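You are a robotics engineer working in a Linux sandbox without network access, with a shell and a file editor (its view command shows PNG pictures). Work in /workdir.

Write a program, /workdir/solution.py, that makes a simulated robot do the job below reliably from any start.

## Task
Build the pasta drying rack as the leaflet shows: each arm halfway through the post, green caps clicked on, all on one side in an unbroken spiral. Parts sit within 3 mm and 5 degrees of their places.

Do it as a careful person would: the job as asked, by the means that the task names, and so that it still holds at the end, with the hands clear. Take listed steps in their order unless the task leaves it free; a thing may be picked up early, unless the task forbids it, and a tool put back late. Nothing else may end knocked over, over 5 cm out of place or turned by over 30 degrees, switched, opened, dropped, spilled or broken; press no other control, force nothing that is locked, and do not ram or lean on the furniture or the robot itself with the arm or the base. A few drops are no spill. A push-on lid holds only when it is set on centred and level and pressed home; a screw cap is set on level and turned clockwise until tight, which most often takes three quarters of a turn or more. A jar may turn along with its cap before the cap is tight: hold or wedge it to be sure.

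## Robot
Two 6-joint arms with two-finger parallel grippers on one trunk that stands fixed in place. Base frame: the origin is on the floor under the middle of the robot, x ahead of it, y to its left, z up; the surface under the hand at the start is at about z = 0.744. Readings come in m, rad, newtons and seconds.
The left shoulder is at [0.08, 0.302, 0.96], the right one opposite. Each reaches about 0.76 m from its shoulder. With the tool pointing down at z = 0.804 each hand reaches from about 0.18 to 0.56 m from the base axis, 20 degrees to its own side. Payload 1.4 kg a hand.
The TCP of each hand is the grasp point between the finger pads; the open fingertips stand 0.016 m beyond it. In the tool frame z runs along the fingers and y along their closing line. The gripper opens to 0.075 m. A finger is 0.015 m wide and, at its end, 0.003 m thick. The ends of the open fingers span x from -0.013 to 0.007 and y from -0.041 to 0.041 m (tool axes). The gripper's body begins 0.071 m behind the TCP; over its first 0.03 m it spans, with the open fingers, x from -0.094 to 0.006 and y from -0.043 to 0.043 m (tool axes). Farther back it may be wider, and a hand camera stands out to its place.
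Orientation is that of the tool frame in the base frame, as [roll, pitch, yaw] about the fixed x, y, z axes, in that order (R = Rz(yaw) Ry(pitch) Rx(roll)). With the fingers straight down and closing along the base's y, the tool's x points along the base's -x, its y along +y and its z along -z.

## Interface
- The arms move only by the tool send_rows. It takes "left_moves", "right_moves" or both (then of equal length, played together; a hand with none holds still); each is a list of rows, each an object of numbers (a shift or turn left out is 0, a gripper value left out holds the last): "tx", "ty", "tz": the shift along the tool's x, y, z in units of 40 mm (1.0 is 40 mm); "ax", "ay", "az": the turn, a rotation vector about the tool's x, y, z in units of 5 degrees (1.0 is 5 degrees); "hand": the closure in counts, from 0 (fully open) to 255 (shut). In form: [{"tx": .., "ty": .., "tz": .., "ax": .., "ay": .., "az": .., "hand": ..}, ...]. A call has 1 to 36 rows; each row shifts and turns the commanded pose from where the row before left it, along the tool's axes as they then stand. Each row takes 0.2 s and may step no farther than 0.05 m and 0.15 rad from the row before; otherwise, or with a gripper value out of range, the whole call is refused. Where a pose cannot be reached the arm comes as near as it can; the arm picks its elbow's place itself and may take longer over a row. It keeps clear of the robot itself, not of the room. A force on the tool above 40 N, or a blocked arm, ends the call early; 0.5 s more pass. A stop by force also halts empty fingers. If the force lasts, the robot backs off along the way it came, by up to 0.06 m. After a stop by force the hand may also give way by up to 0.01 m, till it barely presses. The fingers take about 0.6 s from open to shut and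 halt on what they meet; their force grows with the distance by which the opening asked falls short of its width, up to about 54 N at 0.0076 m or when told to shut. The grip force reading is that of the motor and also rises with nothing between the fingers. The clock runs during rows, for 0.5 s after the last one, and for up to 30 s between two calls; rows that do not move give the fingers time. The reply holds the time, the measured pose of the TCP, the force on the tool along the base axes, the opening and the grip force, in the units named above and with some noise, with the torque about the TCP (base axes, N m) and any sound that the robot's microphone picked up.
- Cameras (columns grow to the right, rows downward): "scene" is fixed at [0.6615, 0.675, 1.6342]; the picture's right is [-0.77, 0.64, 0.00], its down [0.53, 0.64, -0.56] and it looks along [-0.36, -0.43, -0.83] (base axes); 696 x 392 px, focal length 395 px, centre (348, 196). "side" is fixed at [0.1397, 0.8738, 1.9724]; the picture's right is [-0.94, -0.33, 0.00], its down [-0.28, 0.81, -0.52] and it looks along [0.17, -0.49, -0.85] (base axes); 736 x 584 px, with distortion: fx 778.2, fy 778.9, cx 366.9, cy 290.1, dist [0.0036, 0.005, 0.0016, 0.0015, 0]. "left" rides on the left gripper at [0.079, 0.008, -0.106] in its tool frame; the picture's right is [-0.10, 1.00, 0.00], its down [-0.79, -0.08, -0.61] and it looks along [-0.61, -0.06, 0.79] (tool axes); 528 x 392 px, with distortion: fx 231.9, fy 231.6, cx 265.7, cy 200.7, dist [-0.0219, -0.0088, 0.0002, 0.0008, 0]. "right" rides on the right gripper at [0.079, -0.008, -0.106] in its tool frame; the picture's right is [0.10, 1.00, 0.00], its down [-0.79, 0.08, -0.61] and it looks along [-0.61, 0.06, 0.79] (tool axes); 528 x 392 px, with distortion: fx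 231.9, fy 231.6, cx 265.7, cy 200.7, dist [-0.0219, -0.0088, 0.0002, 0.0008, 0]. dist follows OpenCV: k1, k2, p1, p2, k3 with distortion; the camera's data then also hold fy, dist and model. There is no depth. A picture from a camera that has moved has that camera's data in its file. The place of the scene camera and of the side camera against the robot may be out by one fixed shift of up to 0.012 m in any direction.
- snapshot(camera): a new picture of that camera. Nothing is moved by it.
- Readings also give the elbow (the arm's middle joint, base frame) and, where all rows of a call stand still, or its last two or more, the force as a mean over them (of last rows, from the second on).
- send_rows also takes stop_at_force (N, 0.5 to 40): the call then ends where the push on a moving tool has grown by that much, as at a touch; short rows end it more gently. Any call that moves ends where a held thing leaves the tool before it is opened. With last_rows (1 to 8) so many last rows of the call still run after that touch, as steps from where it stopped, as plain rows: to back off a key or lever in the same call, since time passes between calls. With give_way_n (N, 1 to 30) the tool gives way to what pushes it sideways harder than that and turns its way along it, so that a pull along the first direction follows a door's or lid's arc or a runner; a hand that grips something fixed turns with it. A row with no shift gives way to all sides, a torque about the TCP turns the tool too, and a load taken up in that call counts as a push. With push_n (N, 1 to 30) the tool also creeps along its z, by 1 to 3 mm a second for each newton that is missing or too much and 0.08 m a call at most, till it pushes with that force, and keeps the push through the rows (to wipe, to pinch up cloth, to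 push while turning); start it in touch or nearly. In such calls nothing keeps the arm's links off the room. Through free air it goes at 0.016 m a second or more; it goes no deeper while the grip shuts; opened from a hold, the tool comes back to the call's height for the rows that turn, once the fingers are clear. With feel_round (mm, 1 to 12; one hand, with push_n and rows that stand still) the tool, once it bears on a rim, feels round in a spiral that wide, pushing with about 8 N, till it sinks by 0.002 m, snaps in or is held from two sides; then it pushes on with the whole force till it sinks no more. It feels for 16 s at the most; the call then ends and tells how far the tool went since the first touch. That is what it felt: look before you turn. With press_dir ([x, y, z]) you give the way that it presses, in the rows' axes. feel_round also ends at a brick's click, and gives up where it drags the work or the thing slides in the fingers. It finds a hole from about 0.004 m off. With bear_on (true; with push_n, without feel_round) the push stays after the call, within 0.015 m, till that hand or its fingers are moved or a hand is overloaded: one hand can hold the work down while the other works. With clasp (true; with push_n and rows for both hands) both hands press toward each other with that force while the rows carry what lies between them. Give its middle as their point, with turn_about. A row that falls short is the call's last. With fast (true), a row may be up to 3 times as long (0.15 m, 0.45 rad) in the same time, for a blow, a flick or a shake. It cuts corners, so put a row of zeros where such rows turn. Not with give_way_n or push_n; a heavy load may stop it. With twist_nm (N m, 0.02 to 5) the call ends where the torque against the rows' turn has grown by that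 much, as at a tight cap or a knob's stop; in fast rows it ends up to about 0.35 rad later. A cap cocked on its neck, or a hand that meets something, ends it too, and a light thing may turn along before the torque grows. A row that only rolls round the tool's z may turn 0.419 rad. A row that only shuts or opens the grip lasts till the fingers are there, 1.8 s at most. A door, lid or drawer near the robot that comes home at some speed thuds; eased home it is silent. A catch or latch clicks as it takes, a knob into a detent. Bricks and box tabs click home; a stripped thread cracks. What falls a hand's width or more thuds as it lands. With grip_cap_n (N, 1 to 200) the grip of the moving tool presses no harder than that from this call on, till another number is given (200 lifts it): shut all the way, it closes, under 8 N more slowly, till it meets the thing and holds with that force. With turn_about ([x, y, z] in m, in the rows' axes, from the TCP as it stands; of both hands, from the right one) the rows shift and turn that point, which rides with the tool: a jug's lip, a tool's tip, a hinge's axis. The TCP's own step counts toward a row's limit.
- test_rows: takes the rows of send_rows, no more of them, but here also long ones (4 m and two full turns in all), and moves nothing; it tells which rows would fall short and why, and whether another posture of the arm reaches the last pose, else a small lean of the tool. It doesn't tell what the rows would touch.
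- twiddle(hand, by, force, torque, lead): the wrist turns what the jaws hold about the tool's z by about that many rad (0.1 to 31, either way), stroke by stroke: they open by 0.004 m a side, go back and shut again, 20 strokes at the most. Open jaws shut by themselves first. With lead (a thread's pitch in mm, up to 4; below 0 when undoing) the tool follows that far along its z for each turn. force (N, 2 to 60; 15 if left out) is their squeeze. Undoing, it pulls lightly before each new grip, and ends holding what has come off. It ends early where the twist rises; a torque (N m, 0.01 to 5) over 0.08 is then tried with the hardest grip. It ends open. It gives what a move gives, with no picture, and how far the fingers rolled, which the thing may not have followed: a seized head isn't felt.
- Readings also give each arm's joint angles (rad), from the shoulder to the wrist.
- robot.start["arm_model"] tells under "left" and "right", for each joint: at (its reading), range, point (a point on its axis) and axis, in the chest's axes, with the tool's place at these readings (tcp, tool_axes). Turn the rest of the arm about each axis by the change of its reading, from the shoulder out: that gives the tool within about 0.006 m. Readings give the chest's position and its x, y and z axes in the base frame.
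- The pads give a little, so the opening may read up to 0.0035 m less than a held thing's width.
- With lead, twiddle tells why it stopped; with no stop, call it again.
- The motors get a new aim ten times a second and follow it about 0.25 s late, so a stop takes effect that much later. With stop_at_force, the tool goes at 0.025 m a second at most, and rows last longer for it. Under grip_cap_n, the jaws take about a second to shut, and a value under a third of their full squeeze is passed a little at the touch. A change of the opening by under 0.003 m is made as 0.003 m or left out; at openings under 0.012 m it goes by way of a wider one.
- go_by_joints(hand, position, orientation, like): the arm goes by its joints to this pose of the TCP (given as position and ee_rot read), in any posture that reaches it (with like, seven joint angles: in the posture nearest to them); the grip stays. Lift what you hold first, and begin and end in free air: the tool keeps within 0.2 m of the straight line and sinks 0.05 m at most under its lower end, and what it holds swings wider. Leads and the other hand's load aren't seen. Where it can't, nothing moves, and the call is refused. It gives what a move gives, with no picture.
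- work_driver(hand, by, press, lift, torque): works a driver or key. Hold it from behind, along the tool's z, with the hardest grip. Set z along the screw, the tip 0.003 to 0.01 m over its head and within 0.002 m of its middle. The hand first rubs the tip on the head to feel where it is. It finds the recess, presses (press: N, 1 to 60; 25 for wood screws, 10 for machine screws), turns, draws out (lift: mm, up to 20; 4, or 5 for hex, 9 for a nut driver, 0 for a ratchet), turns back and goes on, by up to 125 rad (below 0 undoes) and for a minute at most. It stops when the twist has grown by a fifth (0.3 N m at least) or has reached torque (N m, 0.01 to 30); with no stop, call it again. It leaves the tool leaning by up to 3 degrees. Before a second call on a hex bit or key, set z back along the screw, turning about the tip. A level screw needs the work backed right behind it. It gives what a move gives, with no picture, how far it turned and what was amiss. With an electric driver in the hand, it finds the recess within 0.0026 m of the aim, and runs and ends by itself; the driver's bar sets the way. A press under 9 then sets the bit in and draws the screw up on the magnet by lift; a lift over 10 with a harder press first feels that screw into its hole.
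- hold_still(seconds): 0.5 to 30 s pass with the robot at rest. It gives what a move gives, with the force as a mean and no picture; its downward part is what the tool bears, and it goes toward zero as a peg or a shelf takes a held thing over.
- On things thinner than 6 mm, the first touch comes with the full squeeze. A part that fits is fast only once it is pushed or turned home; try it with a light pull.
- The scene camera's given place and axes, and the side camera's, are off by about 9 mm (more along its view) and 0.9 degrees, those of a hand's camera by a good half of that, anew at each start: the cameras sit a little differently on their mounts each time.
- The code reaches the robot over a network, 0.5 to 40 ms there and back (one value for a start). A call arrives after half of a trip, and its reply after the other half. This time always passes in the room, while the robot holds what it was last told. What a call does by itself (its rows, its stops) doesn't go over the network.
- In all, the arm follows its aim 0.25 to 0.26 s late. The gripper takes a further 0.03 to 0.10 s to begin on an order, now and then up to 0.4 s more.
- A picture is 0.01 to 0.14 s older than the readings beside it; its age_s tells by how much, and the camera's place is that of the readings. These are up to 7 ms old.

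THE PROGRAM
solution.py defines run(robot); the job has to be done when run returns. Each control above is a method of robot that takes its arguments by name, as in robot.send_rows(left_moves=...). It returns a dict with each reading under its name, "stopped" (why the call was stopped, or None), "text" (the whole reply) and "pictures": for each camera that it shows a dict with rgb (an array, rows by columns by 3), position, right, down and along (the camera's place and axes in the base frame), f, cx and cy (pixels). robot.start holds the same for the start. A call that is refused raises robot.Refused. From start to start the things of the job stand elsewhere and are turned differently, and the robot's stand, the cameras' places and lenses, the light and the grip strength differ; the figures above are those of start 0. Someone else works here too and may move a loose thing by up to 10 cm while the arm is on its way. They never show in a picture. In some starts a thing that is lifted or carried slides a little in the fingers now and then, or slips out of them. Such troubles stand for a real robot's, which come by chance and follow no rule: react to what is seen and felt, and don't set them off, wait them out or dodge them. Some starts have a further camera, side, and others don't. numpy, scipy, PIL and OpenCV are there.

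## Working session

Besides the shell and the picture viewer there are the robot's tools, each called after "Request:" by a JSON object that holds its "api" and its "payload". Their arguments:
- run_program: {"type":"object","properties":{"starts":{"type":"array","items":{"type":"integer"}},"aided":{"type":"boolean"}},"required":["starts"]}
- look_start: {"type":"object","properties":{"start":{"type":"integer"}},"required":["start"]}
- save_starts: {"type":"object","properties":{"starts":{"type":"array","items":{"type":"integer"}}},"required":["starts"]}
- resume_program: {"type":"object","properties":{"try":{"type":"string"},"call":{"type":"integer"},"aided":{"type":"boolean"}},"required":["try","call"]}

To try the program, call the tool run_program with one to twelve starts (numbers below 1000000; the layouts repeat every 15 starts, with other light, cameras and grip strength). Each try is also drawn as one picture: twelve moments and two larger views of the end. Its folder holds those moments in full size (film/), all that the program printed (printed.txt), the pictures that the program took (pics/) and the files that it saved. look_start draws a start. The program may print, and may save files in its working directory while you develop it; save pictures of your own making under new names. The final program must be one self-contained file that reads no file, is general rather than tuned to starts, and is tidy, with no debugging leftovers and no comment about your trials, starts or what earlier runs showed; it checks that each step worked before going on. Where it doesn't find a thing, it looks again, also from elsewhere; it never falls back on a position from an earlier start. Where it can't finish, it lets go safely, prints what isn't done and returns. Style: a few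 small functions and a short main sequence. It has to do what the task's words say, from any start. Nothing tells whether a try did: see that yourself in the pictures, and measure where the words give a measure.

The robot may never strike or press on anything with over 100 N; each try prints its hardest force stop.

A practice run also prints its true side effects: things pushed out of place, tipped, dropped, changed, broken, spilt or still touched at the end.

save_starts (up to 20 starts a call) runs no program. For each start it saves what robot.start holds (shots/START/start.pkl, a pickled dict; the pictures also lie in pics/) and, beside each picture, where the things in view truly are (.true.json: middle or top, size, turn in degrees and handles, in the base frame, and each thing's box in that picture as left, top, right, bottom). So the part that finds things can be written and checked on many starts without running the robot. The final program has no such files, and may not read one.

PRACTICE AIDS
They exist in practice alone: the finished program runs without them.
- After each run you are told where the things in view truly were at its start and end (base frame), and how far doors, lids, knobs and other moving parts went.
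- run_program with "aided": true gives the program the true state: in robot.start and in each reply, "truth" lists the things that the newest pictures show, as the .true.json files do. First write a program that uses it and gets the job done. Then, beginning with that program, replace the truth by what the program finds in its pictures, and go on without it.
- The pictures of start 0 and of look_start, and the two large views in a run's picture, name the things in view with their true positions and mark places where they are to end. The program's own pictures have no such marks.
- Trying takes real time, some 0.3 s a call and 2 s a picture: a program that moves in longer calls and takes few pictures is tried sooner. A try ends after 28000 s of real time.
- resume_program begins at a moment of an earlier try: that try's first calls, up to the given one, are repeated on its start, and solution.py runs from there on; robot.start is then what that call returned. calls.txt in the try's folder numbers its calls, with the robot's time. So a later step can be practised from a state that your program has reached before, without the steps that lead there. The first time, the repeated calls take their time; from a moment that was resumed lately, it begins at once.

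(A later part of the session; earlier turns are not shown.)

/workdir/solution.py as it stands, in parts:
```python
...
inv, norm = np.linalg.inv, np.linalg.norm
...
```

Request:
{"api": "run_program", "payload": {"starts": [80008,81513,83014,84517,86011,87512,89015,90516,92018,93519,95020,96522]}}

```text
start 80008: the program ran to its end; ended at 1365 s after 1037 calls; force stops 0; side effects: none; picture: runs/045_start80008/film.png
truly, at the start (base frame, m): drying rack base middle [0.429, -0.028, 0.752], turned 54.0 degrees; drying rack post middle [0.419, 0.16, 0.767], turned -84.0 degrees; drying rack arm middle [0.447, -0.236, 0.754], turned -74.0 degrees; drying rack arm middle [0.459, -0.279, 0.754], turned -74.0 degrees; drying rack arm middle [0.471, -0.322, 0.754], turned -74.0 degrees; drying rack arm middle [0.484, -0.366, 0.754], turned -74.0 degrees; drying rack arm middle [0.496, -0.408, 0.754], turned -74.0 degrees; drying rack arm middle [0.508, -0.452, 0.754], turned -74.0 degrees; arm end cap middle [0.34, 0.261, 0.745], turned -99.0 degrees; arm end cap middle [0.541, 0.269, 0.745], turned -84.0 degrees; arm end cap middle [0.592, 0.219, 0.745], turned 14.0 degrees; arm end cap middle [0.391, 0.257, 0.745], turned -23.0 degrees; arm end cap middle [0.604, 0.025, 0.745], turned -92.0 degrees; arm end cap middle [0.248, 0.374, 0.745], turned -139.0 degrees; dowel rest middle [0.481, -0.343, 0.744], turned -74.0 degrees; post rest middle [0.428, 0.161, 0.751], turned -84.0 degrees
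truly, at the end (base frame, m): drying rack base middle [0.45, -0.023, 0.752], turned -24.0 degrees; drying rack post middle [0.45, -0.023, 0.891], turned 157.0 degrees; drying rack arm middle [0.446, -0.023, 0.892], turned -95.0 degrees; drying rack arm middle [0.447, -0.024, 0.916], turned -68.0 degrees; drying rack arm middle [0.448, -0.026, 0.94], turned -39.0 degrees; drying rack arm middle [0.45, -0.026, 0.964], turned -9.0 degrees; drying rack arm middle [0.453, -0.027, 0.988], turned 24.0 degrees; drying rack arm middle [0.454, -0.026, 1.012], turned 51.0 degrees; arm end cap middle [0.398, 0.094, 0.988], turned 24.0 degrees; arm end cap middle [0.35, 0.058, 1.012], turned 51.0 degrees; arm end cap middle [0.571, 0.025, 0.916], turned -68.0 degrees; arm end cap middle [0.532, 0.077, 0.94], turned -39.0 degrees; arm end cap middle [0.579, -0.035, 0.892], turned -95.0 degrees; arm end cap middle [0.471, 0.106, 0.964], turned 171.0 degrees; dowel rest middle [0.481, -0.345, 0.744], turned -73.0 degrees; post rest middle [0.428, 0.161, 0.751], turned -84.0 degrees
The rack is built.

start 81513: the program ran to its end; ended at 1607 s after 1249 calls; force stops 0; side effects: none; picture: runs/045_start81513/film.png
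truly, at the start (base frame, m): drying rack base middle [0.483, 0.0, 0.755], turned -67.0 degrees; drying rack post middle [0.399, 0.228, 0.77], turned -104.0 degrees; drying rack arm middle [0.411, -0.216, 0.757], turned -94.0 degrees; drying rack arm middle [0.407, -0.261, 0.757], turned -94.0 degrees; drying rack arm middle [0.404, -0.305, 0.757], turned -94.0 degrees; drying rack arm middle [0.401, -0.35, 0.757], turned -94.0 degrees; drying rack arm middle [0.397, -0.394, 0.757], turned -94.0 degrees; drying rack arm middle [0.394, -0.439, 0.757], turned -94.0 degrees; arm end cap middle [0.496, 0.31, 0.748], turned -89.0 degrees; arm end cap middle [0.556, 0.324, 0.748], turned 138.0 degrees; arm end cap middle [0.305, 0.164, 0.748], turned 86.0 degrees; arm end cap middle [0.373, 0.407, 0.748], turned 28.0 degrees; arm end cap middle [0.443, 0.362, 0.748], turned -179.0 degrees; arm end cap middle [0.712, 0.296, 0.748], turned 152.0 degrees; post rest middle [0.408, 0.225, 0.753], turned -104.0 degrees; dowel rest middle [0.406, -0.328, 0.747], turned -94.0 degrees
truly, at the end (base frame, m): drying rack base middle [0.49, -0.002, 0.755], turned -111.0 degrees; drying rack post middle [0.49, -0.002, 0.893], turned 160.0 degrees; drying rack arm middle [0.487, -0.002, 0.894], turned -92.0 degrees; drying rack arm middle [0.486, -0.003, 0.918], turned -66.0 degrees; drying rack arm middle [0.487, -0.005, 0.942], turned -37.0 degrees; drying rack arm middle [0.489, -0.007, 0.966], turned -5.0 degrees; drying rack arm middle [0.492, -0.006, 0.99], turned 26.0 degrees; drying rack arm middle [0.492, -0.003, 1.014], turned 53.0 degrees; arm end cap middle [0.385, 0.076, 1.014], turned 53.0 degrees; arm end cap middle [0.608, 0.05, 0.918], turned 114.0 degrees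; arm end cap middle [0.433, 0.113, 0.99], turned -154.0 degrees; arm end cap middle [0.62, -0.007, 0.894], turned -92.0 degrees; arm end cap middle [0.5, 0.126, 0.966], turned 175.0 degrees; arm end cap middle [0.567, 0.102, 0.942], turned 143.0 degrees; dowel rest middle [0.406, -0.329, 0.747], turned -94.0 degrees; post rest middle [0.408, 0.226, 0.753], turned -104.0 degrees
Setback at mount arm 3: arm 3 is stuck in the post.
The rack is built.

start 83014: the program ran to its end; ended at 1703 s after 1316 calls; force stops 0; side effects: none; picture: runs/045_start83014/film.png
truly, at the start (base frame, m): drying rack base middle [0.555, 0.081, 0.76], turned 93.0 degrees; drying rack post middle [0.501, 0.245, 0.775], turned -89.0 degrees; drying rack arm middle [0.481, -0.083, 0.762], turned -86.0 degrees; drying rack arm middle [0.484, -0.128, 0.762], turned -86.0 degrees; drying rack arm middle [0.488, -0.172, 0.762], turned -86.0 degrees; drying rack arm middle [0.491, -0.218, 0.762], turned -86.0 degrees; drying rack arm middle [0.494, -0.262, 0.762], turned -86.0 degrees; drying rack arm middle [0.498, -0.307, 0.762], turned -86.0 degrees; arm end cap middle [0.706, 0.315, 0.753], turned -142.0 degrees; arm end cap middle [0.767, 0.36, 0.753], turned -159.0 degrees; arm end cap middle [0.389, 0.1, 0.753], turned -164.0 degrees; arm end cap middle [0.341, 0.069, 0.753], turned -68.0 degrees; arm end cap middle [0.558, 0.363, 0.753], turned -96.0 degrees; arm end cap middle [0.387, 0.38, 0.753], turned 2.0 degrees; brass grinder nut middle [0.461, -0.537, 0.751], turned -92.0 degrees; white burr ring middle [0.377, -0.629, 0.751], turned -92.0 degrees
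truly, at the end (base frame, m): drying rack base middle [0.501, 0.076, 0.76], turned -19.0 degrees; drying rack post middle [0.501, 0.076, 0.899], turned 163.0 degrees; drying rack arm middle [0.497, 0.077, 0.9], turned -92.0 degrees; drying rack arm middle [0.497, 0.074, 0.924], turned -62.0 degrees; drying rack arm middle [0.499, 0.074, 0.948], turned -34.0 degrees; drying rack arm middle [0.5, 0.072, 0.972], turned -2.0 degrees; drying rack arm middle [0.503, 0.073, 0.996], turned 27.0 degrees; drying rack arm middle [0.504, 0.073, 1.02], turned 57.0 degrees; arm end cap middle [0.441, 0.191, 0.996], turned -153.0 degrees; arm end cap middle [0.392, 0.145, 1.02], turned 58.0 degrees; arm end cap middle [0.573, 0.185, 0.948], turned 146.0 degrees; arm end cap middle [0.505, 0.205, 0.972], turned -2.0 degrees; arm end cap middle [0.615, 0.137, 0.924], turned -62.0 degrees; arm end cap middle [0.63, 0.073, 0.9], turned -92.0 degrees; brass grinder nut middle [0.461, -0.537, 0.751], turned -92.0 degrees; white burr ring middle [0.377, -0.629, 0.751], turned -92.0 degrees
Setback at true up: the left arm did not get where it was sent.
The rack is built.

start 84517: the program ran to its end; ended at 1509 s after 1145 calls; force stops 0; side effects: none; picture: runs/045_start84517/film.png
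truly, at the start (base frame, m): drying rack base middle [0.601, -0.087, 0.766], turned 82.0 degrees; drying rack post middle [0.531, 0.155, 0.781], turned -88.0 degrees; drying rack arm middle [0.532, -0.264, 0.768], turned -88.0 degrees; drying rack arm middle [0.534, -0.309, 0.768], turned -88.0 degrees; drying rack arm middle [0.536, -0.353, 0.768], turned -88.0 degrees; drying rack arm middle [0.537, -0.399, 0.768], turned -88.0 degrees; drying rack arm middle [0.539, -0.443, 0.768], turned -88.0 degrees; drying rack arm middle [0.541, -0.488, 0.768], turned -88.0 degrees; arm end cap middle [0.611, 0.084, 0.759], turned -45.0 degrees; arm end cap middle [0.696, 0.256, 0.759], turned -148.0 degrees; arm end cap middle [0.613, 0.389, 0.759], turned 151.0 degrees; arm end cap middle [0.544, 0.243, 0.759], turned -66.0 degrees; arm end cap middle [0.426, 0.378, 0.759], turned 28.0 degrees; arm end cap middle [0.425, 0.26, 0.759], turned 36.0 degrees; brass grinder nut middle [0.493, -0.631, 0.757], turned -92.0 degrees; white burr ring middle [0.409, -0.722, 0.757], turned -92.0 degrees
truly, at the end (base frame, m): drying rack base middle [0.494, -0.034, 0.766], turned -23.0 degrees; drying rack post middle [0.494, -0.033, 0.905], turned 159.0 degrees; drying rack arm middle [0.489, -0.033, 0.906], turned -94.0 degrees; drying rack arm middle [0.491, -0.035, 0.93], turned -67.0 degrees; drying rack arm middle [0.491, -0.036, 0.954], turned -38.0 degrees; drying rack arm middle [0.493, -0.037, 0.978], turned -6.0 degrees; drying rack arm middle [0.496, -0.038, 1.002], turned 25.0 degrees; drying rack arm middle [0.497, -0.035, 1.026], turned 52.0 degrees; arm end cap middle [0.44, 0.083, 1.002], turned 25.0 degrees; arm end cap middle [0.573, 0.069, 0.954], turned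 142.0 degrees; arm end cap middle [0.391, 0.046, 1.026], turned -128.0 degrees; arm end cap middle [0.508, 0.095, 0.978], turned -6.0 degrees; arm end cap middle [0.614, 0.016, 0.93], turned -67.0 degrees; arm end cap middle [0.622, -0.043, 0.906], turned 86.0 degrees; dowel rest middle [0.541, -0.374, 0.758], turned -88.0 degrees
Setback at mount cap 3: cap 5 has moved.
The rack is built.

start 86011: the program ran to its end; ended at 1379 s after 1042 calls; force stops 0; side effects: none; picture: runs/045_start86011/film.png
truly, at the start (base frame, m): drying rack base middle [0.481, -0.048, 0.748], turned -155.0 degrees; drying rack post middle [0.406, 0.14, 0.763], turned -87.0 degrees; drying rack arm middle [0.535, -0.258, 0.75], turned -105.0 degrees; drying rack arm middle [0.524, -0.302, 0.75], turned -105.0 degrees; drying rack arm middle [0.513, -0.345, 0.75], turned -105.0 degrees; drying rack arm middle [0.501, -0.389, 0.75], turned -105.0 degrees; drying rack arm middle [0.49, -0.432, 0.75], turned -105.0 degrees; drying rack arm middle [0.479, -0.475, 0.75], turned -105.0 degrees; arm end cap middle [0.403, 0.265, 0.741], turned -6.0 degrees; arm end cap middle [0.552, 0.29, 0.741], turned -41.0 degrees; arm end cap middle [0.624, 0.331, 0.741], turned -95.0 degrees; arm end cap middle [0.278, 0.054, 0.741], turned -65.0 degrees; arm end cap middle [0.486, 0.299, 0.741], turned 74.0 degrees; arm end cap middle [0.593, 0.21, 0.741], turned -97.0 degrees; dowel rest middle [0.511, -0.368, 0.74], turned -105.0 degrees; brass grinder nut middle [0.498, -0.64, 0.739], turned -85.0 degrees
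truly, at the end (base frame, m): drying rack base middle [0.486, -0.05, 0.748], turned 157.0 degrees; drying rack post middle [0.486, -0.05, 0.887], turned 158.0 degrees; drying rack arm middle [0.481, -0.049, 0.887], turned -97.0 degrees; drying rack arm middle [0.482, -0.051, 0.911], turned -68.0 degrees; drying rack arm middle [0.484, -0.052, 0.935], turned -39.0 degrees; drying rack arm middle [0.485, -0.055, 0.959], turned -7.0 degrees; drying rack arm middle [0.488, -0.055, 0.983], turned 24.0 degrees; drying rack arm middle [0.489, -0.053, 1.007], turned 51.0 degrees; arm end cap middle [0.606, -0.002, 0.911], turned -68.0 degrees; arm end cap middle [0.434, 0.067, 0.983], turned 24.0 degrees; arm end cap middle [0.385, 0.031, 1.007], turned 62.0 degrees; arm end cap middle [0.502, 0.078, 0.959], turned -7.0 degrees; arm end cap middle [0.614, -0.065, 0.887], turned 83.0 degrees; arm end cap middle [0.567, 0.052, 0.935], turned -39.0 degrees; dowel rest middle [0.512, -0.367, 0.74], turned -105.0 degrees; post rest middle [0.415, 0.141, 0.747], turned -87.0 degrees
The rack is built.

start 87512: the program ran to its end; ended at 1513 s after 1186 calls; force stops 0; side effects: none; picture: runs/045_start87512/film.png
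truly, at the start (base frame, m): drying rack base middle [0.47, -0.011, 0.753], turned 1.0 degrees; drying rack post middle [0.429, 0.196, 0.768], turned -86.0 degrees; drying rack arm middle [0.505, -0.178, 0.755], turned -81.0 degrees; drying rack arm middle [0.513, -0.222, 0.755], turned -81.0 degrees; drying rack arm middle [0.52, -0.266, 0.755], turned -81.0 degrees; drying rack arm middle [0.527, -0.311, 0.755], turned -81.0 degrees; drying rack arm middle [0.535, -0.355, 0.755], turned -81.0 degrees; drying rack arm middle [0.542, -0.399, 0.755], turned -81.0 degrees; arm end cap middle [0.361, 0.371, 0.746], turned -79.0 degrees; arm end cap middle [0.53, 0.271, 0.746], turned -48.0 degrees; arm end cap middle [0.33, 0.032, 0.746], turned -4.0 degrees; arm end cap middle [0.465, 0.273, 0.746], turned -153.0 degrees; arm end cap middle [0.501, 0.133, 0.746], turned 119.0 degrees; arm end cap middle [0.35, 0.125, 0.746], turned 39.0 degrees; post rest middle [0.438, 0.197, 0.751], turned -86.0 degrees; brass grinder nut middle [0.477, -0.593, 0.743], turned -86.0 degrees
truly, at the end (base frame, m): drying rack base middle [0.476, -0.014, 0.753], turned -110.0 degrees; drying rack post middle [0.476, -0.014, 0.891], turned 162.0 degrees; drying rack arm middle [0.472, -0.014, 0.892], turned -91.0 degrees; drying rack arm middle [0.474, -0.015, 0.916], turned -63.0 degrees; drying rack arm middle [0.474, -0.017, 0.94], turned -35.0 degrees; drying rack arm middle [0.475, -0.019, 0.964], turned -3.0 degrees; drying rack arm middle [0.477, -0.018, 0.988], turned 27.0 degrees; drying rack arm middle [0.48, -0.017, 1.012], turned 55.0 degrees; arm end cap middle [0.37, 0.059, 1.012], turned 55.0 degrees; arm end cap middle [0.55, 0.092, 0.94], turned -35.0 degrees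; arm end cap middle [0.592, 0.046, 0.916], turned -63.0 degrees; arm end cap middle [0.605, -0.016, 0.892], turned -91.0 degrees; arm end cap middle [0.417, 0.101, 0.988], turned -153.0 degrees; arm end cap middle [0.482, 0.114, 0.964], turned 177.0 degrees; post rest middle [0.438, 0.197, 0.751], turned -86.0 degrees; dowel rest middle [0.528, -0.288, 0.745], turned -80.0 degrees
The rack is built.

start 89015: the program ran to its end; ended at 1661 s after 1288 calls; force stops 0; side effects: none; picture: runs/045_start89015/film.png
truly, at the start (base frame, m): drying rack base middle [0.515, 0.052, 0.75], turned 15.0 degrees; drying rack post middle [0.4, 0.277, 0.765], turned -93.0 degrees; drying rack arm middle [0.502, -0.189, 0.752], turned -96.0 degrees; drying rack arm middle [0.498, -0.234, 0.752], turned -96.0 degrees; drying rack arm middle [0.493, -0.278, 0.752], turned -96.0 degrees; drying rack arm middle [0.489, -0.323, 0.752], turned -96.0 degrees; drying rack arm middle [0.485, -0.367, 0.752], turned -96.0 degrees; drying rack arm middle [0.48, -0.412, 0.752], turned -96.0 degrees; arm end cap middle [0.532, 0.398, 0.743], turned 80.0 degrees; arm end cap middle [0.676, 0.334, 0.743], turned -147.0 degrees; arm end cap middle [0.636, 0.433, 0.743], turned -166.0 degrees; arm end cap middle [0.718, 0.259, 0.743], turned 112.0 degrees; arm end cap middle [0.466, 0.481, 0.743], turned -112.0 degrees; arm end cap middle [0.405, 0.393, 0.743], turned 169.0 degrees; post rest middle [0.409, 0.276, 0.748], turned -93.0 degrees; dowel rest middle [0.495, -0.301, 0.742], turned -96.0 degrees
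truly, at the end (base frame, m): drying rack base middle [0.506, 0.041, 0.75], turned -112.0 degrees; drying rack post middle [0.506, 0.04, 0.888], turned 158.0 degrees; drying rack arm middle [0.503, 0.041, 0.889], turned -96.0 degrees; drying rack arm middle [0.502, 0.039, 0.913], turned -69.0 degrees; drying rack arm middle [0.504, 0.038, 0.937], turned -39.0 degrees; drying rack arm middle [0.506, 0.036, 0.961], turned -8.0 degrees; drying rack arm middle [0.508, 0.037, 0.985], turned 23.0 degrees; drying rack arm middle [0.509, 0.039, 1.009], turned 54.0 degrees; arm end cap middle [0.588, 0.141, 0.937], turned -39.0 degrees; arm end cap middle [0.626, 0.087, 0.913], turned 111.0 degrees; arm end cap middle [0.455, 0.159, 0.985], turned -157.0 degrees; arm end cap middle [0.636, 0.027, 0.889], turned 84.0 degrees; arm end cap middle [0.401, 0.117, 1.009], turned -126.0 degrees; arm end cap middle [0.524, 0.168, 0.961], turned 172.0 degrees; post rest middle [0.409, 0.275, 0.748], turned -94.0 degrees; dowel rest middle [0.496, -0.301, 0.742], turned -96.0 degrees
The rack is built.

start 90516: the program ran to its end; ended at 1608 s after 1213 calls; force stops 0; side effects: none; picture: runs/045_start90516/film.png
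truly, at the start (base frame, m): drying rack base middle [0.569, 0.041, 0.765], turned -172.0 degrees; drying rack post middle [0.527, 0.201, 0.78], turned -84.0 degrees; drying rack arm middle [0.537, -0.21, 0.767], turned -71.0 degrees; drying rack arm middle [0.552, -0.253, 0.767], turned -71.0 degrees; drying rack arm middle [0.567, -0.294, 0.767], turned -71.0 degrees; drying rack arm middle [0.582, -0.338, 0.767], turned -71.0 degrees; drying rack arm middle [0.596, -0.379, 0.767], turned -71.0 degrees; drying rack arm middle [0.611, -0.422, 0.767], turned -71.0 degrees; arm end cap middle [0.703, 0.083, 0.758], turned -176.0 degrees; arm end cap middle [0.402, 0.394, 0.758], turned 150.0 degrees; arm end cap middle [0.702, 0.267, 0.758], turned -11.0 degrees; arm end cap middle [0.559, 0.271, 0.758], turned 57.0 degrees; arm end cap middle [0.411, -0.055, 0.758], turned -134.0 degrees; arm end cap middle [0.499, 0.39, 0.758], turned -15.0 degrees; post rest middle [0.537, 0.202, 0.763], turned -84.0 degrees; white burr ring middle [0.521, -0.689, 0.756], turned -86.0 degrees
truly, at the end (base frame, m): drying rack base middle [0.526, 0.018, 0.765], turned 68.0 degrees; drying rack post middle [0.526, 0.018, 0.903], turned 159.0 degrees; drying rack arm middle [0.521, 0.019, 0.904], turned -98.0 degrees; drying rack arm middle [0.522, 0.016, 0.928], turned -68.0 degrees; drying rack arm middle [0.524, 0.015, 0.952], turned -38.0 degrees; drying rack arm middle [0.525, 0.015, 0.976], turned -7.0 degrees; drying rack arm middle [0.528, 0.014, 1.0], turned 25.0 degrees; drying rack arm middle [0.528, 0.016, 1.024], turned 54.0 degrees; arm end cap middle [0.42, 0.094, 1.024], turned -126.0 degrees; arm end cap middle [0.646, 0.066, 0.928], turned 112.0 degrees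; arm end cap middle [0.541, 0.147, 0.976], turned -7.0 degrees; arm end cap middle [0.471, 0.134, 1.0], turned 24.0 degrees; arm end cap middle [0.653, 0.001, 0.904], turned -98.0 degrees; arm end cap middle [0.606, 0.12, 0.952], turned -38.0 degrees; dowel rest middle [0.578, -0.314, 0.757], turned -71.0 degrees; post rest middle [0.537, 0.201, 0.763], turned -84.0 degrees
Setback at mount cap 5: cap 3 did not show where expected.
The rack is built.

start 92018: the program ran to its end; ended at 1556 s after 1192 calls; force stops 0; side effects: none; picture: runs/045_start92018/film.png
truly, at the start (base frame, m): drying rack base middle [0.569, 0.054, 0.756], turned 99.0 degrees; drying rack post middle [0.404, 0.237, 0.771], turned -96.0 degrees; drying rack arm middle [0.493, -0.169, 0.758], turned -98.0 degrees; drying rack arm middle [0.487, -0.213, 0.758], turned -98.0 degrees; drying rack arm middle [0.481, -0.257, 0.758], turned -98.0 degrees; drying rack arm middle [0.475, -0.303, 0.758], turned -98.0 degrees; drying rack arm middle [0.469, -0.346, 0.758], turned -98.0 degrees; drying rack arm middle [0.463, -0.391, 0.758], turned -98.0 degrees; arm end cap middle [0.351, 0.031, 0.749], turned 152.0 degrees; arm end cap middle [0.675, 0.295, 0.749], turned -127.0 degrees; arm end cap middle [0.386, 0.129, 0.749], turned 108.0 degrees; arm end cap middle [0.527, 0.359, 0.749], turned -62.0 degrees; arm end cap middle [0.643, 0.345, 0.749], turned -11.0 degrees; arm end cap middle [0.449, 0.444, 0.749], turned -38.0 degrees; post rest middle [0.413, 0.236, 0.755], turned -96.0 degrees; dowel rest middle [0.482, -0.281, 0.748], turned -98.0 degrees
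truly, at the end (base frame, m): drying rack base middle [0.519, 0.034, 0.756], turned -23.0 degrees; drying rack post middle [0.519, 0.034, 0.895], turned 158.0 degrees; drying rack arm middle [0.516, 0.035, 0.896], turned -99.0 degrees; drying rack arm middle [0.516, 0.033, 0.92], turned -69.0 degrees; drying rack arm middle [0.517, 0.032, 0.944], turned -39.0 degrees; drying rack arm middle [0.518, 0.031, 0.968], turned -8.0 degrees; drying rack arm middle [0.521, 0.031, 0.992], turned 24.0 degrees; drying rack arm middle [0.523, 0.031, 1.016], turned 54.0 degrees; arm end cap middle [0.538, 0.163, 0.968], turned 172.0 degrees; arm end cap middle [0.647, 0.015, 0.896], turned -98.0 degrees; arm end cap middle [0.415, 0.11, 1.016], turned -126.0 degrees; arm end cap middle [0.64, 0.082, 0.92], turned -69.0 degrees; arm end cap middle [0.466, 0.152, 0.992], turned 24.0 degrees; arm end cap middle [0.601, 0.136, 0.944], turned -39.0 degrees; post rest middle [0.413, 0.237, 0.755], turned -96.0 degrees; dowel rest middle [0.482, -0.281, 0.748], turned -97.0 degrees
Setback at mount first arm: arm 0 slipped out of the right hand.
The rack is built.

start 93519: the program ran to its end; ended at 1512 s after 1150 calls; force stops 0; side effects: none; picture: runs/045_start93519/film.png
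truly, at the start (base frame, m): drying rack base middle [0.577, -0.007, 0.756], turned 99.0 degrees; drying rack post middle [0.448, 0.198, 0.771], turned -83.0 degrees; drying rack arm middle [0.572, -0.227, 0.758], turned -94.0 degrees; drying rack arm middle [0.569, -0.272, 0.758], turned -94.0 degrees; drying rack arm middle [0.565, -0.316, 0.758], turned -94.0 degrees; drying rack arm middle [0.562, -0.361, 0.758], turned -94.0 degrees; drying rack arm middle [0.558, -0.405, 0.758], turned -94.0 degrees; drying rack arm middle [0.555, -0.45, 0.758], turned -94.0 degrees; arm end cap middle [0.443, 0.303, 0.749], turned 27.0 degrees; arm end cap middle [0.477, 0.12, 0.749], turned -157.0 degrees; arm end cap middle [0.509, 0.327, 0.749], turned -166.0 degrees; arm end cap middle [0.409, 0.122, 0.749], turned 173.0 degrees; arm end cap middle [0.526, 0.123, 0.749], turned 166.0 degrees; arm end cap middle [0.438, 0.393, 0.749], turned 170.0 degrees; post rest middle [0.458, 0.198, 0.754], turned -83.0 degrees; white burr ring middle [0.477, -0.686, 0.747], turned -84.0 degrees
truly, at the end (base frame, m): drying rack base middle [0.532, 0.007, 0.756], turned -22.0 degrees; drying rack post middle [0.533, 0.007, 0.894], turned 159.0 degrees; drying rack arm middle [0.529, 0.008, 0.895], turned -97.0 degrees; drying rack arm middle [0.53, 0.006, 0.919], turned -67.0 degrees; drying rack arm middle [0.531, 0.005, 0.943], turned -38.0 degrees; drying rack arm middle [0.532, 0.003, 0.967], turned -8.0 degrees; drying rack arm middle [0.534, 0.003, 0.991], turned 25.0 degrees; drying rack arm middle [0.535, 0.005, 1.015], turned 56.0 degrees; arm end cap middle [0.653, 0.058, 0.919], turned -67.0 degrees; arm end cap middle [0.426, 0.08, 1.015], turned -124.0 degrees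; arm end cap middle [0.613, 0.11, 0.943], turned 142.0 degrees; arm end cap middle [0.661, -0.009, 0.895], turned 83.0 degrees; arm end cap middle [0.478, 0.124, 0.991], turned -155.0 degrees; arm end cap middle [0.55, 0.135, 0.967], turned 172.0 degrees; post rest middle [0.458, 0.199, 0.754], turned -83.0 degrees; dowel rest middle [0.568, -0.339, 0.748], turned -94.0 degrees
The rack is built.

start 95020: the program ran to its end; ended at 1428 s after 1112 calls; force stops 0; side effects: none; picture: runs/045_start95020/film.png
truly, at the start (base frame, m): drying rack base middle [0.493, -0.021, 0.757], turned -91.0 degrees; drying rack post middle [0.468, 0.266, 0.772], turned -76.0 degrees; drying rack arm middle [0.386, -0.198, 0.759], turned -77.0 degrees; drying rack arm middle [0.396, -0.242, 0.759], turned -77.0 degrees; drying rack arm middle [0.406, -0.285, 0.759], turned -77.0 degrees; drying rack arm middle [0.416, -0.33, 0.759], turned -77.0 degrees; drying rack arm middle [0.426, -0.373, 0.759], turned -77.0 degrees; drying rack arm middle [0.436, -0.417, 0.759], turned -77.0 degrees; arm end cap middle [0.652, 0.273, 0.75], turned -155.0 degrees; arm end cap middle [0.482, 0.384, 0.75], turned -31.0 degrees; arm end cap middle [0.362, 0.113, 0.75], turned -152.0 degrees; arm end cap middle [0.302, 0.12, 0.75], turned 20.0 degrees; arm end cap middle [0.426, 0.146, 0.75], turned -21.0 degrees; arm end cap middle [0.504, 0.156, 0.75], turned -161.0 degrees; dowel rest middle [0.415, -0.307, 0.749], turned -77.0 degrees; post rest middle [0.478, 0.268, 0.755], turned -76.0 degrees
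truly, at the end (base frame, m): drying rack base middle [0.495, -0.02, 0.757], turned 156.0 degrees; drying rack post middle [0.495, -0.02, 0.895], turned 158.0 degrees; drying rack arm middle [0.492, -0.021, 0.92], turned -69.0 degrees; drying rack arm middle [0.497, -0.024, 0.992], turned 24.0 degrees; drying rack arm middle [0.499, -0.024, 1.016], turned 50.0 degrees; drying rack arm middle [0.494, -0.023, 0.968], turned -9.0 degrees; drying rack arm middle [0.493, -0.023, 0.944], turned -40.0 degrees; drying rack arm middle [0.49, -0.019, 0.896], turned -99.0 degrees; arm end cap middle [0.442, 0.097, 0.992], turned -156.0 degrees; arm end cap middle [0.622, -0.041, 0.896], turned -99.0 degrees; arm end cap middle [0.396, 0.061, 1.016], turned -130.0 degrees; arm end cap middle [0.515, 0.108, 0.968], turned 171.0 degrees; arm end cap middle [0.577, 0.08, 0.944], turned -40.0 degrees; arm end cap middle [0.617, 0.026, 0.92], turned 111.0 degrees; dowel rest middle [0.415, -0.307, 0.749], turned -77.0 degrees; brass grinder nut middle [0.398, -0.571, 0.747], turned -94.0 degrees
Setback at mount cap 1: cap 1 did not show where expected.
The rack is built.

start 96522: the program ran to its end; ended at 1499 s after 1109 calls; force stops 0; side effects: none; picture: runs/045_start96522/film.png
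truly, at the start (base frame, m): drying rack base middle [0.622, -0.093, 0.76], turned -112.0 degrees; drying rack post middle [0.567, 0.128, 0.775], turned -108.0 degrees; drying rack arm middle [0.581, -0.279, 0.762], turned -102.0 degrees; drying rack arm middle [0.572, -0.323, 0.762], turned -102.0 degrees; drying rack arm middle [0.563, -0.367, 0.762], turned -102.0 degrees; drying rack arm middle [0.554, -0.411, 0.762], turned -102.0 degrees; drying rack arm middle [0.545, -0.455, 0.762], turned -102.0 degrees; drying rack arm middle [0.535, -0.499, 0.762], turned -102.0 degrees; arm end cap middle [0.49, 0.267, 0.753], turned 59.0 degrees; arm end cap middle [0.715, 0.241, 0.753], turned -74.0 degrees; arm end cap middle [0.547, 0.253, 0.753], turned 156.0 degrees; arm end cap middle [0.411, -0.08, 0.753], turned 95.0 degrees; arm end cap middle [0.407, 0.238, 0.753], turned -174.0 degrees; arm end cap middle [0.446, -0.015, 0.753], turned 31.0 degrees; post rest middle [0.576, 0.125, 0.759], turned -108.0 degrees; dowel rest middle [0.562, -0.39, 0.752], turned -102.0 degrees
truly, at the end (base frame, m): drying rack base middle [0.472, -0.034, 0.76], turned 157.0 degrees; drying rack post middle [0.472, -0.034, 0.899], turned 159.0 degrees; drying rack arm middle [0.467, -0.034, 0.9], turned -94.0 degrees; drying rack arm middle [0.469, -0.035, 0.924], turned -66.0 degrees; drying rack arm middle [0.469, -0.038, 0.948], turned -38.0 degrees; drying rack arm middle [0.472, -0.039, 0.972], turned -6.0 degrees; drying rack arm middle [0.474, -0.038, 0.996], turned 24.0 degrees; drying rack arm middle [0.475, -0.037, 1.02], turned 52.0 degrees; arm end cap middle [0.371, 0.046, 1.02], turned 52.0 degrees; arm end cap middle [0.6, -0.043, 0.9], turned -94.0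 degrees; arm end cap middle [0.419, 0.083, 0.996], turned -156.0 degrees; arm end cap middle [0.487, 0.093, 0.972], turned 174.0 degrees; arm end cap middle [0.591, 0.019, 0.924], turned 114.0 degrees; arm end cap middle [0.552, 0.067, 0.948], turned -39.0 degrees; dowel rest middle [0.563, -0.39, 0.752], turned -102.0 degrees
Setback at mount cap 0: cap 2 did not show where expected.
The rack is built.
```

```bash
cd /workdir && cat > tmp/chk45.py <<'E'
import numpy as np
D={
80008:(752,[450,-23,891],157,"446 -23 892 447 -24 916 448 -26 940 450 -26 964 453 -27 988 454 -26 1012","398 94 988 350 58 1012 571 25 916 532 77 940 579 -35 892 471 106 964"),
81513:(755,[490,-2,893],160,"487 -2 894 486 -3 918 487 -5 942 489 -7 966 492 -6 990 492 -3 1014","385 76 1014 608 50 918 433 113 990 620 -7 894 500 126 966 567 102 942"),
83014:(760,[501,76,899],163,"497 77 900 497 74 924 499 74 948 500 72 972 503 73 996 504 73 1020","441 191 996 392 145 1020 573 185 948 505 205 972 615 137 924 630 73 900"),
84517:(766,[494,-33,905],159,"489 -33 906 491 -35 930 491 -36 954 493 -37 978 496 -38 1002 497 -35 1026","440 83 1002 573 69 954 391 46 1026 508 95 978 614 16 930 622 -43 906"),
86011:(748,[486,-50,887],158,"481 -49 887 482 -51 911 484 -52 935 485 -55 959 488 -55 983 489 -53 1007","606 -2 911 434 67 983 385 31 1007 502 78 959 614 -65 887 567 52 935"),
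87512:(753,[476,-14,891],162,"472 -14 892 474 -15 916 474 -17 940 475 -19 964 477 -18 988 480 -17 1012","370 59 1012 550 92 940 592 46 916 605 -16 892 417 101 988 482 114 964"),
89015:(750,[506,40,888],158,"503 41 889 502 39 913 504 38 937 506 36 961 508 37 985 509 39 1009","588 141 937 626 87 913 455 159 985 636 27 889 401 117 1009 524 168 961"),
90516:(765,[526,18,903],159,"521 19 904 522 16 928 524 15 952 525 15 976 528 14 1000 528 16 1024","420 94 1024 646 66 928 541 147 976 471 134 1000 653 1 904 606 120 952"),
92018:(756,[519,34,895],158,"516 35 896 516 33 920 517 32 944 518 31 968 521 31 992 523 31 1016","538 163 968 647 15 896 415 110 1016 640 82 920 466 152 992 601 136 944"),
93519:(756,[533,7,894],159,"529 8 895 530 6 919 531 5 943 532 3 967 534 3 991 535 5 1015","653 58 919 426 80 1015 613 110 943 661 -9 895 478 124 991 550 135 967"),
95020:(757,[495,-20,895],158,"492 -21 920 497 -24 992 499 -24 1016 494 -23 968 493 -23 944 490 -19 896","442 97 992 622 -41 896 396 61 1016 515 108 968 577 80 944 617 26 920"),
96522:(760,[472,-34,899],159,"467 -34 900 469 -35 924 469 -38 948 472 -39 972 474 -38 996 475 -37 1020","371 46 1020 600 -43 900 419 83 996 487 93 972 591 19 924 552 67 948"),
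}
np.set_printoptions(precision=1,suppress=True,linewidth=200)
for s,(bz,p,yaw,A,C) in D.items():
    p=np.array(p);A,C=(np.array(sorted(np.array(x.split(),float).reshape(6,3).tolist(),key=lambda a:a[2]))-p for x in (A,C))
    u=C[:,:2]/np.linalg.norm(C[:,:2],axis=1)[:,None]
    ang=np.degrees(np.arctan2(u[:,1],u[:,0]))-(yaw-165)-30*np.arange(6)
    r=lambda v:f'{v.min():.1f}..{v.max():.1f}'
    print(s,'post dz',p[2]-bz,'arm',r(-(A[:,:2]*u).sum(1)),'cap r',r(np.linalg.norm(C[:,:2],axis=1)),'cap-arm',r(np.linalg.norm(C-A,axis=1)),'ang',r(ang))
E
python3 tmp/chk45.py; cmp solution.py tmp/final_045.py && echo same
```

```text
80008 post dz 139 arm 3.0..5.0 cap r 128.0..130.7 cap-arm 132.9..133.7 ang -1.4..2.7
81513 post dz 138 arm 2.2..5.1 cap r 128.4..130.8 cap-arm 132.8..133.6 ang -1.6..2.8
83014 post dz 139 arm 2.8..4.5 cap r 129.0..130.6 cap-arm 133.1..133.8 ang -1.4..0.7
84517 post dz 139 arm 3.5..5.4 cap r 128.0..129.8 cap-arm 132.8..133.4 ang -1.8..1.5
86011 post dz 139 arm 2.8..5.4 cap r 128.0..130.2 cap-arm 133.1..134.1 ang -1.7..1.0
87512 post dz 138 arm 2.2..5.0 cap r 128.1..130.6 cap-arm 132.8..133.7 ang -1.9..2.1
89015 post dz 138 arm 2.8..4.1 cap r 128.9..130.6 cap-arm 132.9..133.7 ang -2.1..1.3
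90516 post dz 138 arm 2.8..5.1 cap r 128.1..130.4 cap-arm 132.8..133.7 ang -2.2..1.4
92018 post dz 139 arm 2.8..5.0 cap r 128.8..130.9 cap-arm 132.5..133.8 ang -1.8..1.2
93519 post dz 138 arm 2.8..4.1 cap r 129.0..130.4 cap-arm 132.3..133.5 ang -1.8..1.7
95020 post dz 138 arm 3.1..5.6 cap r 127.9..130.4 cap-arm 132.7..133.8 ang -2.4..1.4
96522 post dz 139 arm 3.1..5.0 cap r 127.9..130.3 cap-arm 132.8..133.8 ang -2.4..2.0
same
```

View /workdir/runs/045_start86011/film.png

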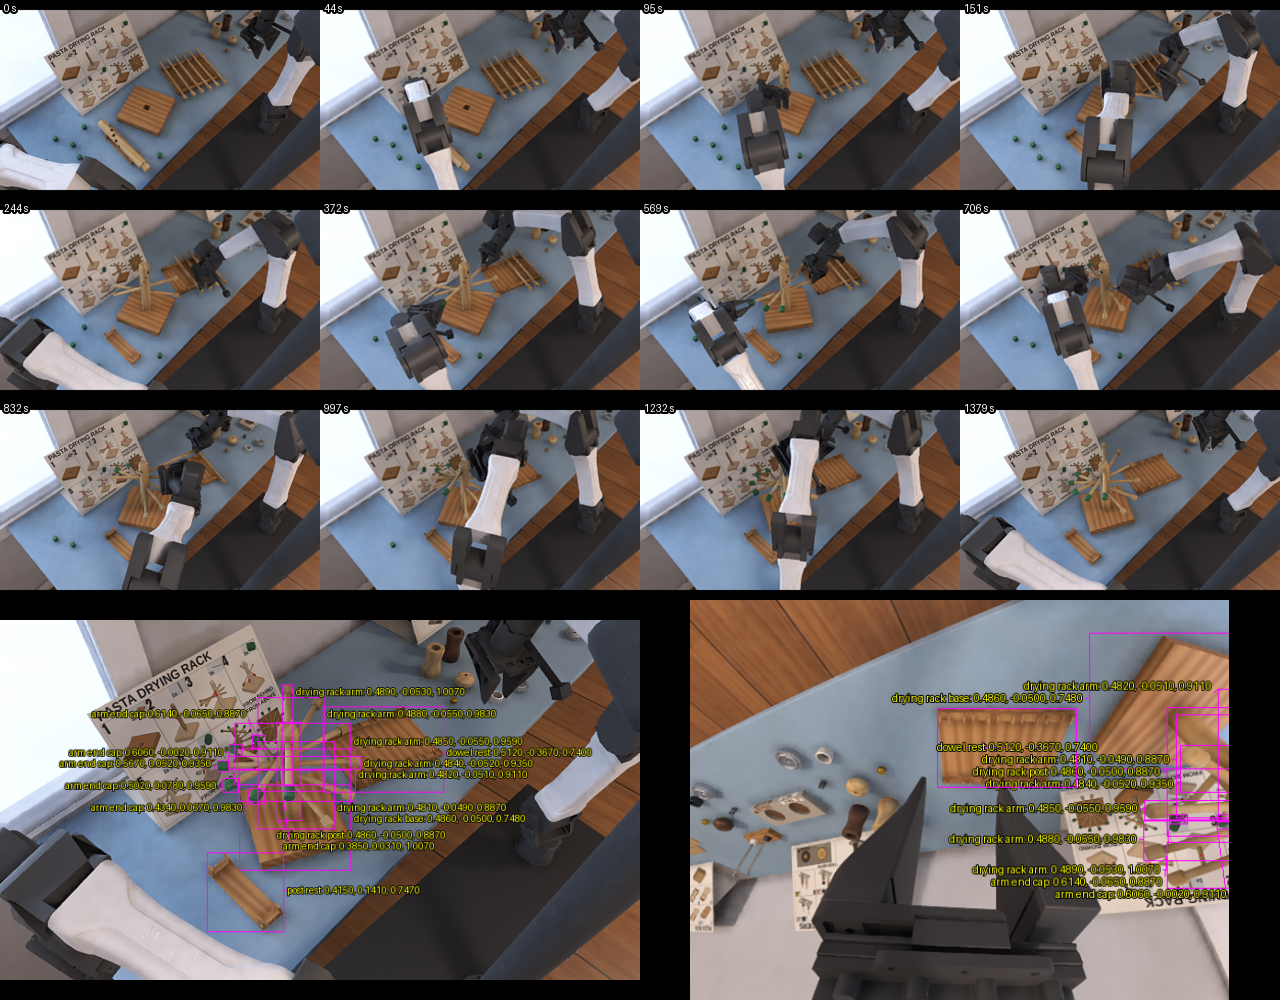

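View /workdir/runs/045_start92018/film.png

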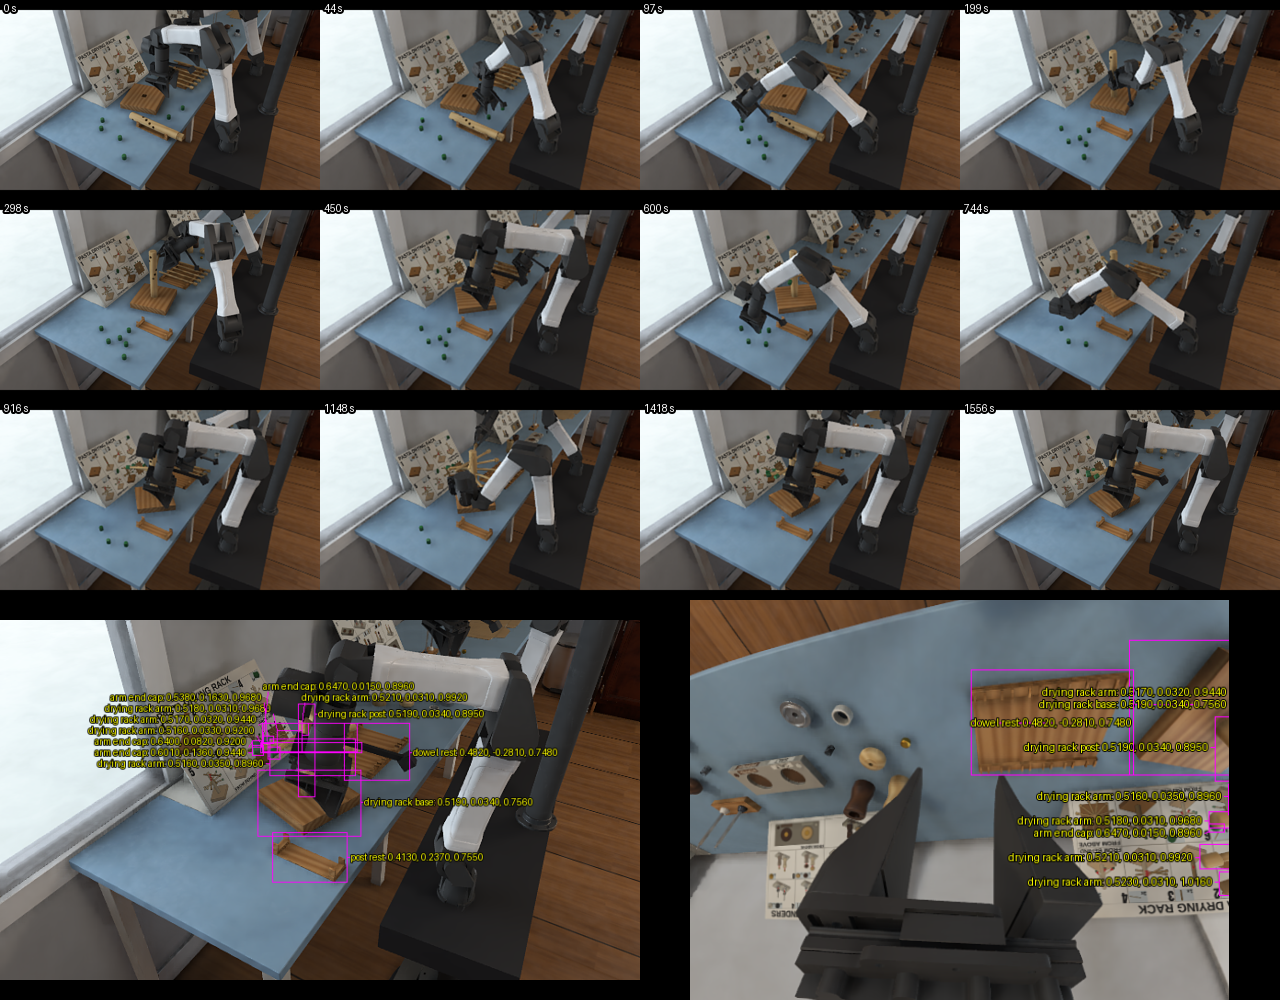

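```bash
cd /workdir && sed -n 1,40p solution.py; echo ...; sed -n '/^def mount_post/,$p' solution.py | tail -190; grep -n -i "trial\|earlier run\|start [0-9]\|debug\|TODO\|hack\|XXX" solution.py
```

```text
"""Builds the pasta drying rack: post into the base, six arms through the post, a cap on each."""
import contextlib
import copy
import functools
import itertools

import cv2
import numpy as np
from scipy.optimize import least_squares
from scipy.spatial import ConvexHull
from scipy.spatial.transform import Rotation

LEFT, RIGHT = HANDS = ("left", "right")
X, Y, Z = np.eye(3)
DEG, MM = np.pi / 180, 0.001
inv, norm = np.linalg.inv, np.linalg.norm


class Setback(Exception):
    """A step did not work out."""


class NoWay(Setback):
    """As things stand, the hands cannot do a step."""


class Unseen(Setback):
    """A thing does not show in a picture where it should."""


# ---------------------------------------------------------------- poses

def unit(v):
    return v / np.maximum(norm(v, axis=-1, keepdims=True), 1e-12)


def pose(at=(0, 0, 0), turn=(0, 0, 0)):
    """4 x 4 pose from a position and a rotation vector."""
    T = np.eye(4)
    T[:3, :3], T[:3, 3] = cv2.Rodrigues(np.asarray(turn, float))[0], at
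...
    rig.glide(LEFT, raised(start, 0.027))
    rig.glide(LEFT, start, touch, end, pose(pull(slant, 20, -8)) @ end, speed=0.025, push=TOUCHING)
    withdraw(rig, LEFT, raised(world[LEFT]))
    for name in awkward_caps(rig):
        world.put(name, "table", NOWHERE)
    survey(rig, {name: AS_LAID_OUT[name] for name in loose_caps(world)})
    rig.doubtful -= set(CAPS)


def rake_any(rig):
    """Makes one stroke at a cap that the left hand cannot take; tells whether there was one to make."""
    for cap in awkward_caps(rig):
        if moving_grasp(rig, LEFT, cap) is None:
            with contextlib.suppress(NoWay):
                rake(rig, cap)
                return True
    return False


def fetch_far_caps(rig, arm, k):
    """The arm that is meant for hole k first serves the left hand as a rake for caps beyond its reach."""
    gather_caps(rig)
    for _ in range(3):
        if any(moving_grasp(rig, LEFT, cap) is None for cap in awkward_caps(rig)):
            hand_over(rig, RIGHT, BY_THE_TIP[0])
            strokes = next(count for count in itertools.count() if count == 12 or not rake_any(rig))
            regrip_arm(rig, arm, k)
            gather_caps(rig)
            if not strokes:
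                return


# ---------------------------------------------------------------- the job

def look_around(rig):
    survey(rig, AS_LAID_OUT, least_views=6)
    need(rig.world, AS_LAID_OUT)
    rig.world.put("post rest", "table", spot_under(rig.world.frames["post"].local, 0.132 * Z))
    park(rig, RIGHT)
    rig.spot, rig.doubtful = work_spot(rig), set()


def mount_arm(rig, k):
    if k not in rig.threaded:
        if not set(map(rig.held, HANDS)) & set(ARMS):
            least = 60 if k + 1 in rig.threaded else 33
            window, directions = (least, 115), (max(least + 14, 47 + 30 * (k % 3)), 70, 90)
            pick(rig, *facing(rig, k, window, directions, lambda: plan_arm(rig, k)))
        arm, = set(map(rig.held, HANDS)) & set(ARMS)
        regrip_arm(rig, arm, k)
        fetch_far_caps(rig, arm, k)
        thread_arm(rig, k)
    park(rig, LEFT)
    if abs(off_centre(rig.world, rig.threaded[k])) > 0.012:
        centre_arm(rig, rig.threaded[k])


def mount_first_arm(rig):
    mount_arm(rig, min(rig.threaded, default=first_hole(rig.world)))


def mount_cap(rig, k):
    mount_arm(rig, k)
    arm = rig.threaded[k]
    if not rig.world.on(arm):
        if not rig.held(LEFT):
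            pick(rig, LEFT, *facing(rig, k, (70, 125), (107 if k % 3 else 87, 100), lambda: plan_cap(rig, arm)))
        press_cap(rig, arm)


def rack_pictures(rig):
    """Pictures of both tiers of the rack from both sides, and one from above."""
    for hand in HANDS:
        for tier in TIERS:
            ends = [apply(hole(k), end * ARM_END * MM * Z) for k in tier for end in (HEAD, TAIL)]
            with contextlib.suppress(NoWay):
                rig.look_from(hand, "post", ends, distances=(0.27, 0.32, 0.37), pitches=(20, 30, 42))
                rig.world.unsettle([rig.threaded[k] for k in tier], 2)
                yield rig.check(hand, [])
        park(rig, hand)
    yield rig.check("scene", [])


def measure_arms(rig):
    """Places the arms along their holes by the mean of several views; gives those that showed in more than one."""
    world, readings = rig.world, {arm: [] for arm in ARMS}
    for picture in rack_pictures(rig):
        for arm in ARMS:
            share, seen = slid_to_fit(world, picture, arm, 5)
            if share >= 0.5:
                readings[arm].append((off_centre(seen, arm), seen.doubt(arm)[2] ** -2))
    measured = [arm for arm in ARMS if len(readings[arm]) > 1]
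    for arm in measured:
        values, weights = np.transpose(readings[arm])
        world.relabel(arm, pose((np.average(values, weights=weights) - off_centre(world, arm)) * Z))
    return measured


def true_up(rig):
    """Slides back any arm that has crept off centre."""
    for tolerance in (1.4, 1.6, 1.8, 2.0, 2.0):
        measured = measure_arms(rig)
        astray = [arm for arm in measured if abs(off_centre(rig.world, arm)) > tolerance * MM]
        if not astray:
            break
        for arm in astray:
            centre_arm(rig, arm)
    if astray or measured != ARMS:
        rig.doubtful.update(ARMS)
        raise Setback("not all arms showed halfway through with their caps on")


def free_hands(rig):
    """Draws the hands back from whatever they were at; loose parts stay in them."""
    for hand in HANDS:
        limb, name = rig.limbs[hand], rig.held(hand)
        if limb.shut and (not name or rig.world.frames[name].seat):
            rig.doubtful.update(rig.threaded.values())
            let_go(rig, hand)
        elif limb.refuge is not None:
            refuge, limb.refuge = limb.refuge, None
            rig.glide(hand, refuge, push=TOUCHING)


def recover(rig, thoroughly):
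    """Frees the hands and looks where things are; if thoroughly, it also empties them and tidies up."""
    free_hands(rig)
    if rig.spot is None:
        return
    for hand in filter(rig.held, HANDS if thoroughly else ()):
        with contextlib.suppress(NoWay):
            put_back(rig, hand)
    if thoroughly:
        rig.doubtful.update(rig.threaded.values(), awkward_caps(rig), rig.fallen)
    look_again(rig, least_views=2 * thoroughly)
    gather_caps(rig)
    if thoroughly and rig.world.on("base") and not rig.held(LEFT) and norm(rig.spot - rig.world["base"][:2, 3]) > 0.025:
        with contextlib.suppress(NoWay):
            slide_rack(rig)
    park(rig, *HANDS)


def title(step, *args):
    return " ".join([*step.__name__.split("_"), *map(str, args)])


def persist(rig, step, *args):
    """Does a step; after a setback, which it reports, it looks round and tries again."""
    reason = None
    for attempt in range(TRIES):
        rig.setbacks = attempt
        try:
            if reason:
                recover(rig, thoroughly=attempt > 2 or attempt > 1 and isinstance(reason, NoWay))
            return step(rig, *args)
        except (Setback, np.linalg.LinAlgError) as setback:
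            print(f"Setback at {title(step, *args)}: {setback}.")
            reason = setback
    raise Setback(reason)


TRIES, TIERS = 8, ((0, 1, 2), (3, 4, 5))
STEPS = [(look_around,), (gather_caps,), (mount_post,), (slide_rack,), (mount_first_arm,),
         *((mount_arm, k) for k in (0, 1, 2)), *((mount_cap, k) for k in (2, 1, 0)),
         *((mount_arm, k) for k in (3, 4, 5)), *((mount_cap, k) for k in (5, 4, 3)), (true_up,)]


def clear_hands(rig):
    """Puts back whatever the hands still hold and takes them out of the way, as far as that can be done."""
    with contextlib.suppress(Setback):
        free_hands(rig)
    for hand in HANDS:
        with contextlib.suppress(Setback):
            if rig.held(hand):
                put_back(rig, hand)
        with contextlib.suppress(Setback):
            park(rig, hand)


def run(robot):
    rig, to_do = Rig(robot), list(STEPS)
    try:
        while to_do:
            persist(rig, *to_do[0])
            to_do.pop(0)
        print("The rack is built.")
    except Setback as setback:
        print(f"Gave up: {setback}.")
        print("Not done:", ", ".join(itertools.starmap(title, to_do)))
    clear_hands(rig)
558:    """Moves the estimate to where the outline lies best on edges, by narrowing random trials."""
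573:    trials = random.normal(size=(2000, len(sizes))) * breadth
575:        pixels = outline.pixels[rows] + (trials @ effect).reshape(len(trials), -1, 2)
579:        best = trials[np.argsort(0.002 * np.sum((trials + here) ** 2, axis=1) - 0.6 * edge - 0.4 * border)[:25]]
581:        trials = np.vstack([best, np.repeat(best, 16, axis=0) + random.normal(size=(400, len(sizes))) * step])
611:    trial = world.copy()
613:        outline = Outline(trial, picture, names)
617:            search(trial, picture, outline, breadth)
619:            covariance, miss = refine(trial, picture, outline)
625:        world.commit(trial.error, covariance)
637:        trial = world.copy()
638:        trial.unsettle([name], amount)
639:        if fit(trial, picture, sought, needed=0.6).get(name, 0) >= 0.6:
640:            world.become(trial)
647:    trial = world.copy()
648:    trial.loosen(name, spread(amount * Z, 0))
649:    return min(fit(trial, picture, trial.parts(name)).values(), default=0), trial
919:        trial = cleared.copy()
920:        share = try_guess(trial, picture, name, spot, stance, doubt)
922:        if share > needed and not doubles_another(trial, picture, name):
923:            best, needed = (trial, spot, doubt), share
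926:    (trial, spot, doubt), settled = best, world.copy()
927:    settled.put(name, "table", trial.frames[name].local)
929:    as_seen = settled[picture.camera] @ inv(trial[picture.camera]) @ trial[name]
1854:    trial = world.copy()
1855:    stand_post(trial, 0)
1856:    if shown(trial, picture, ["post"], fit(trial, picture, ["base", "post"])) > 0.8:
1857:        world.become(trial)
```

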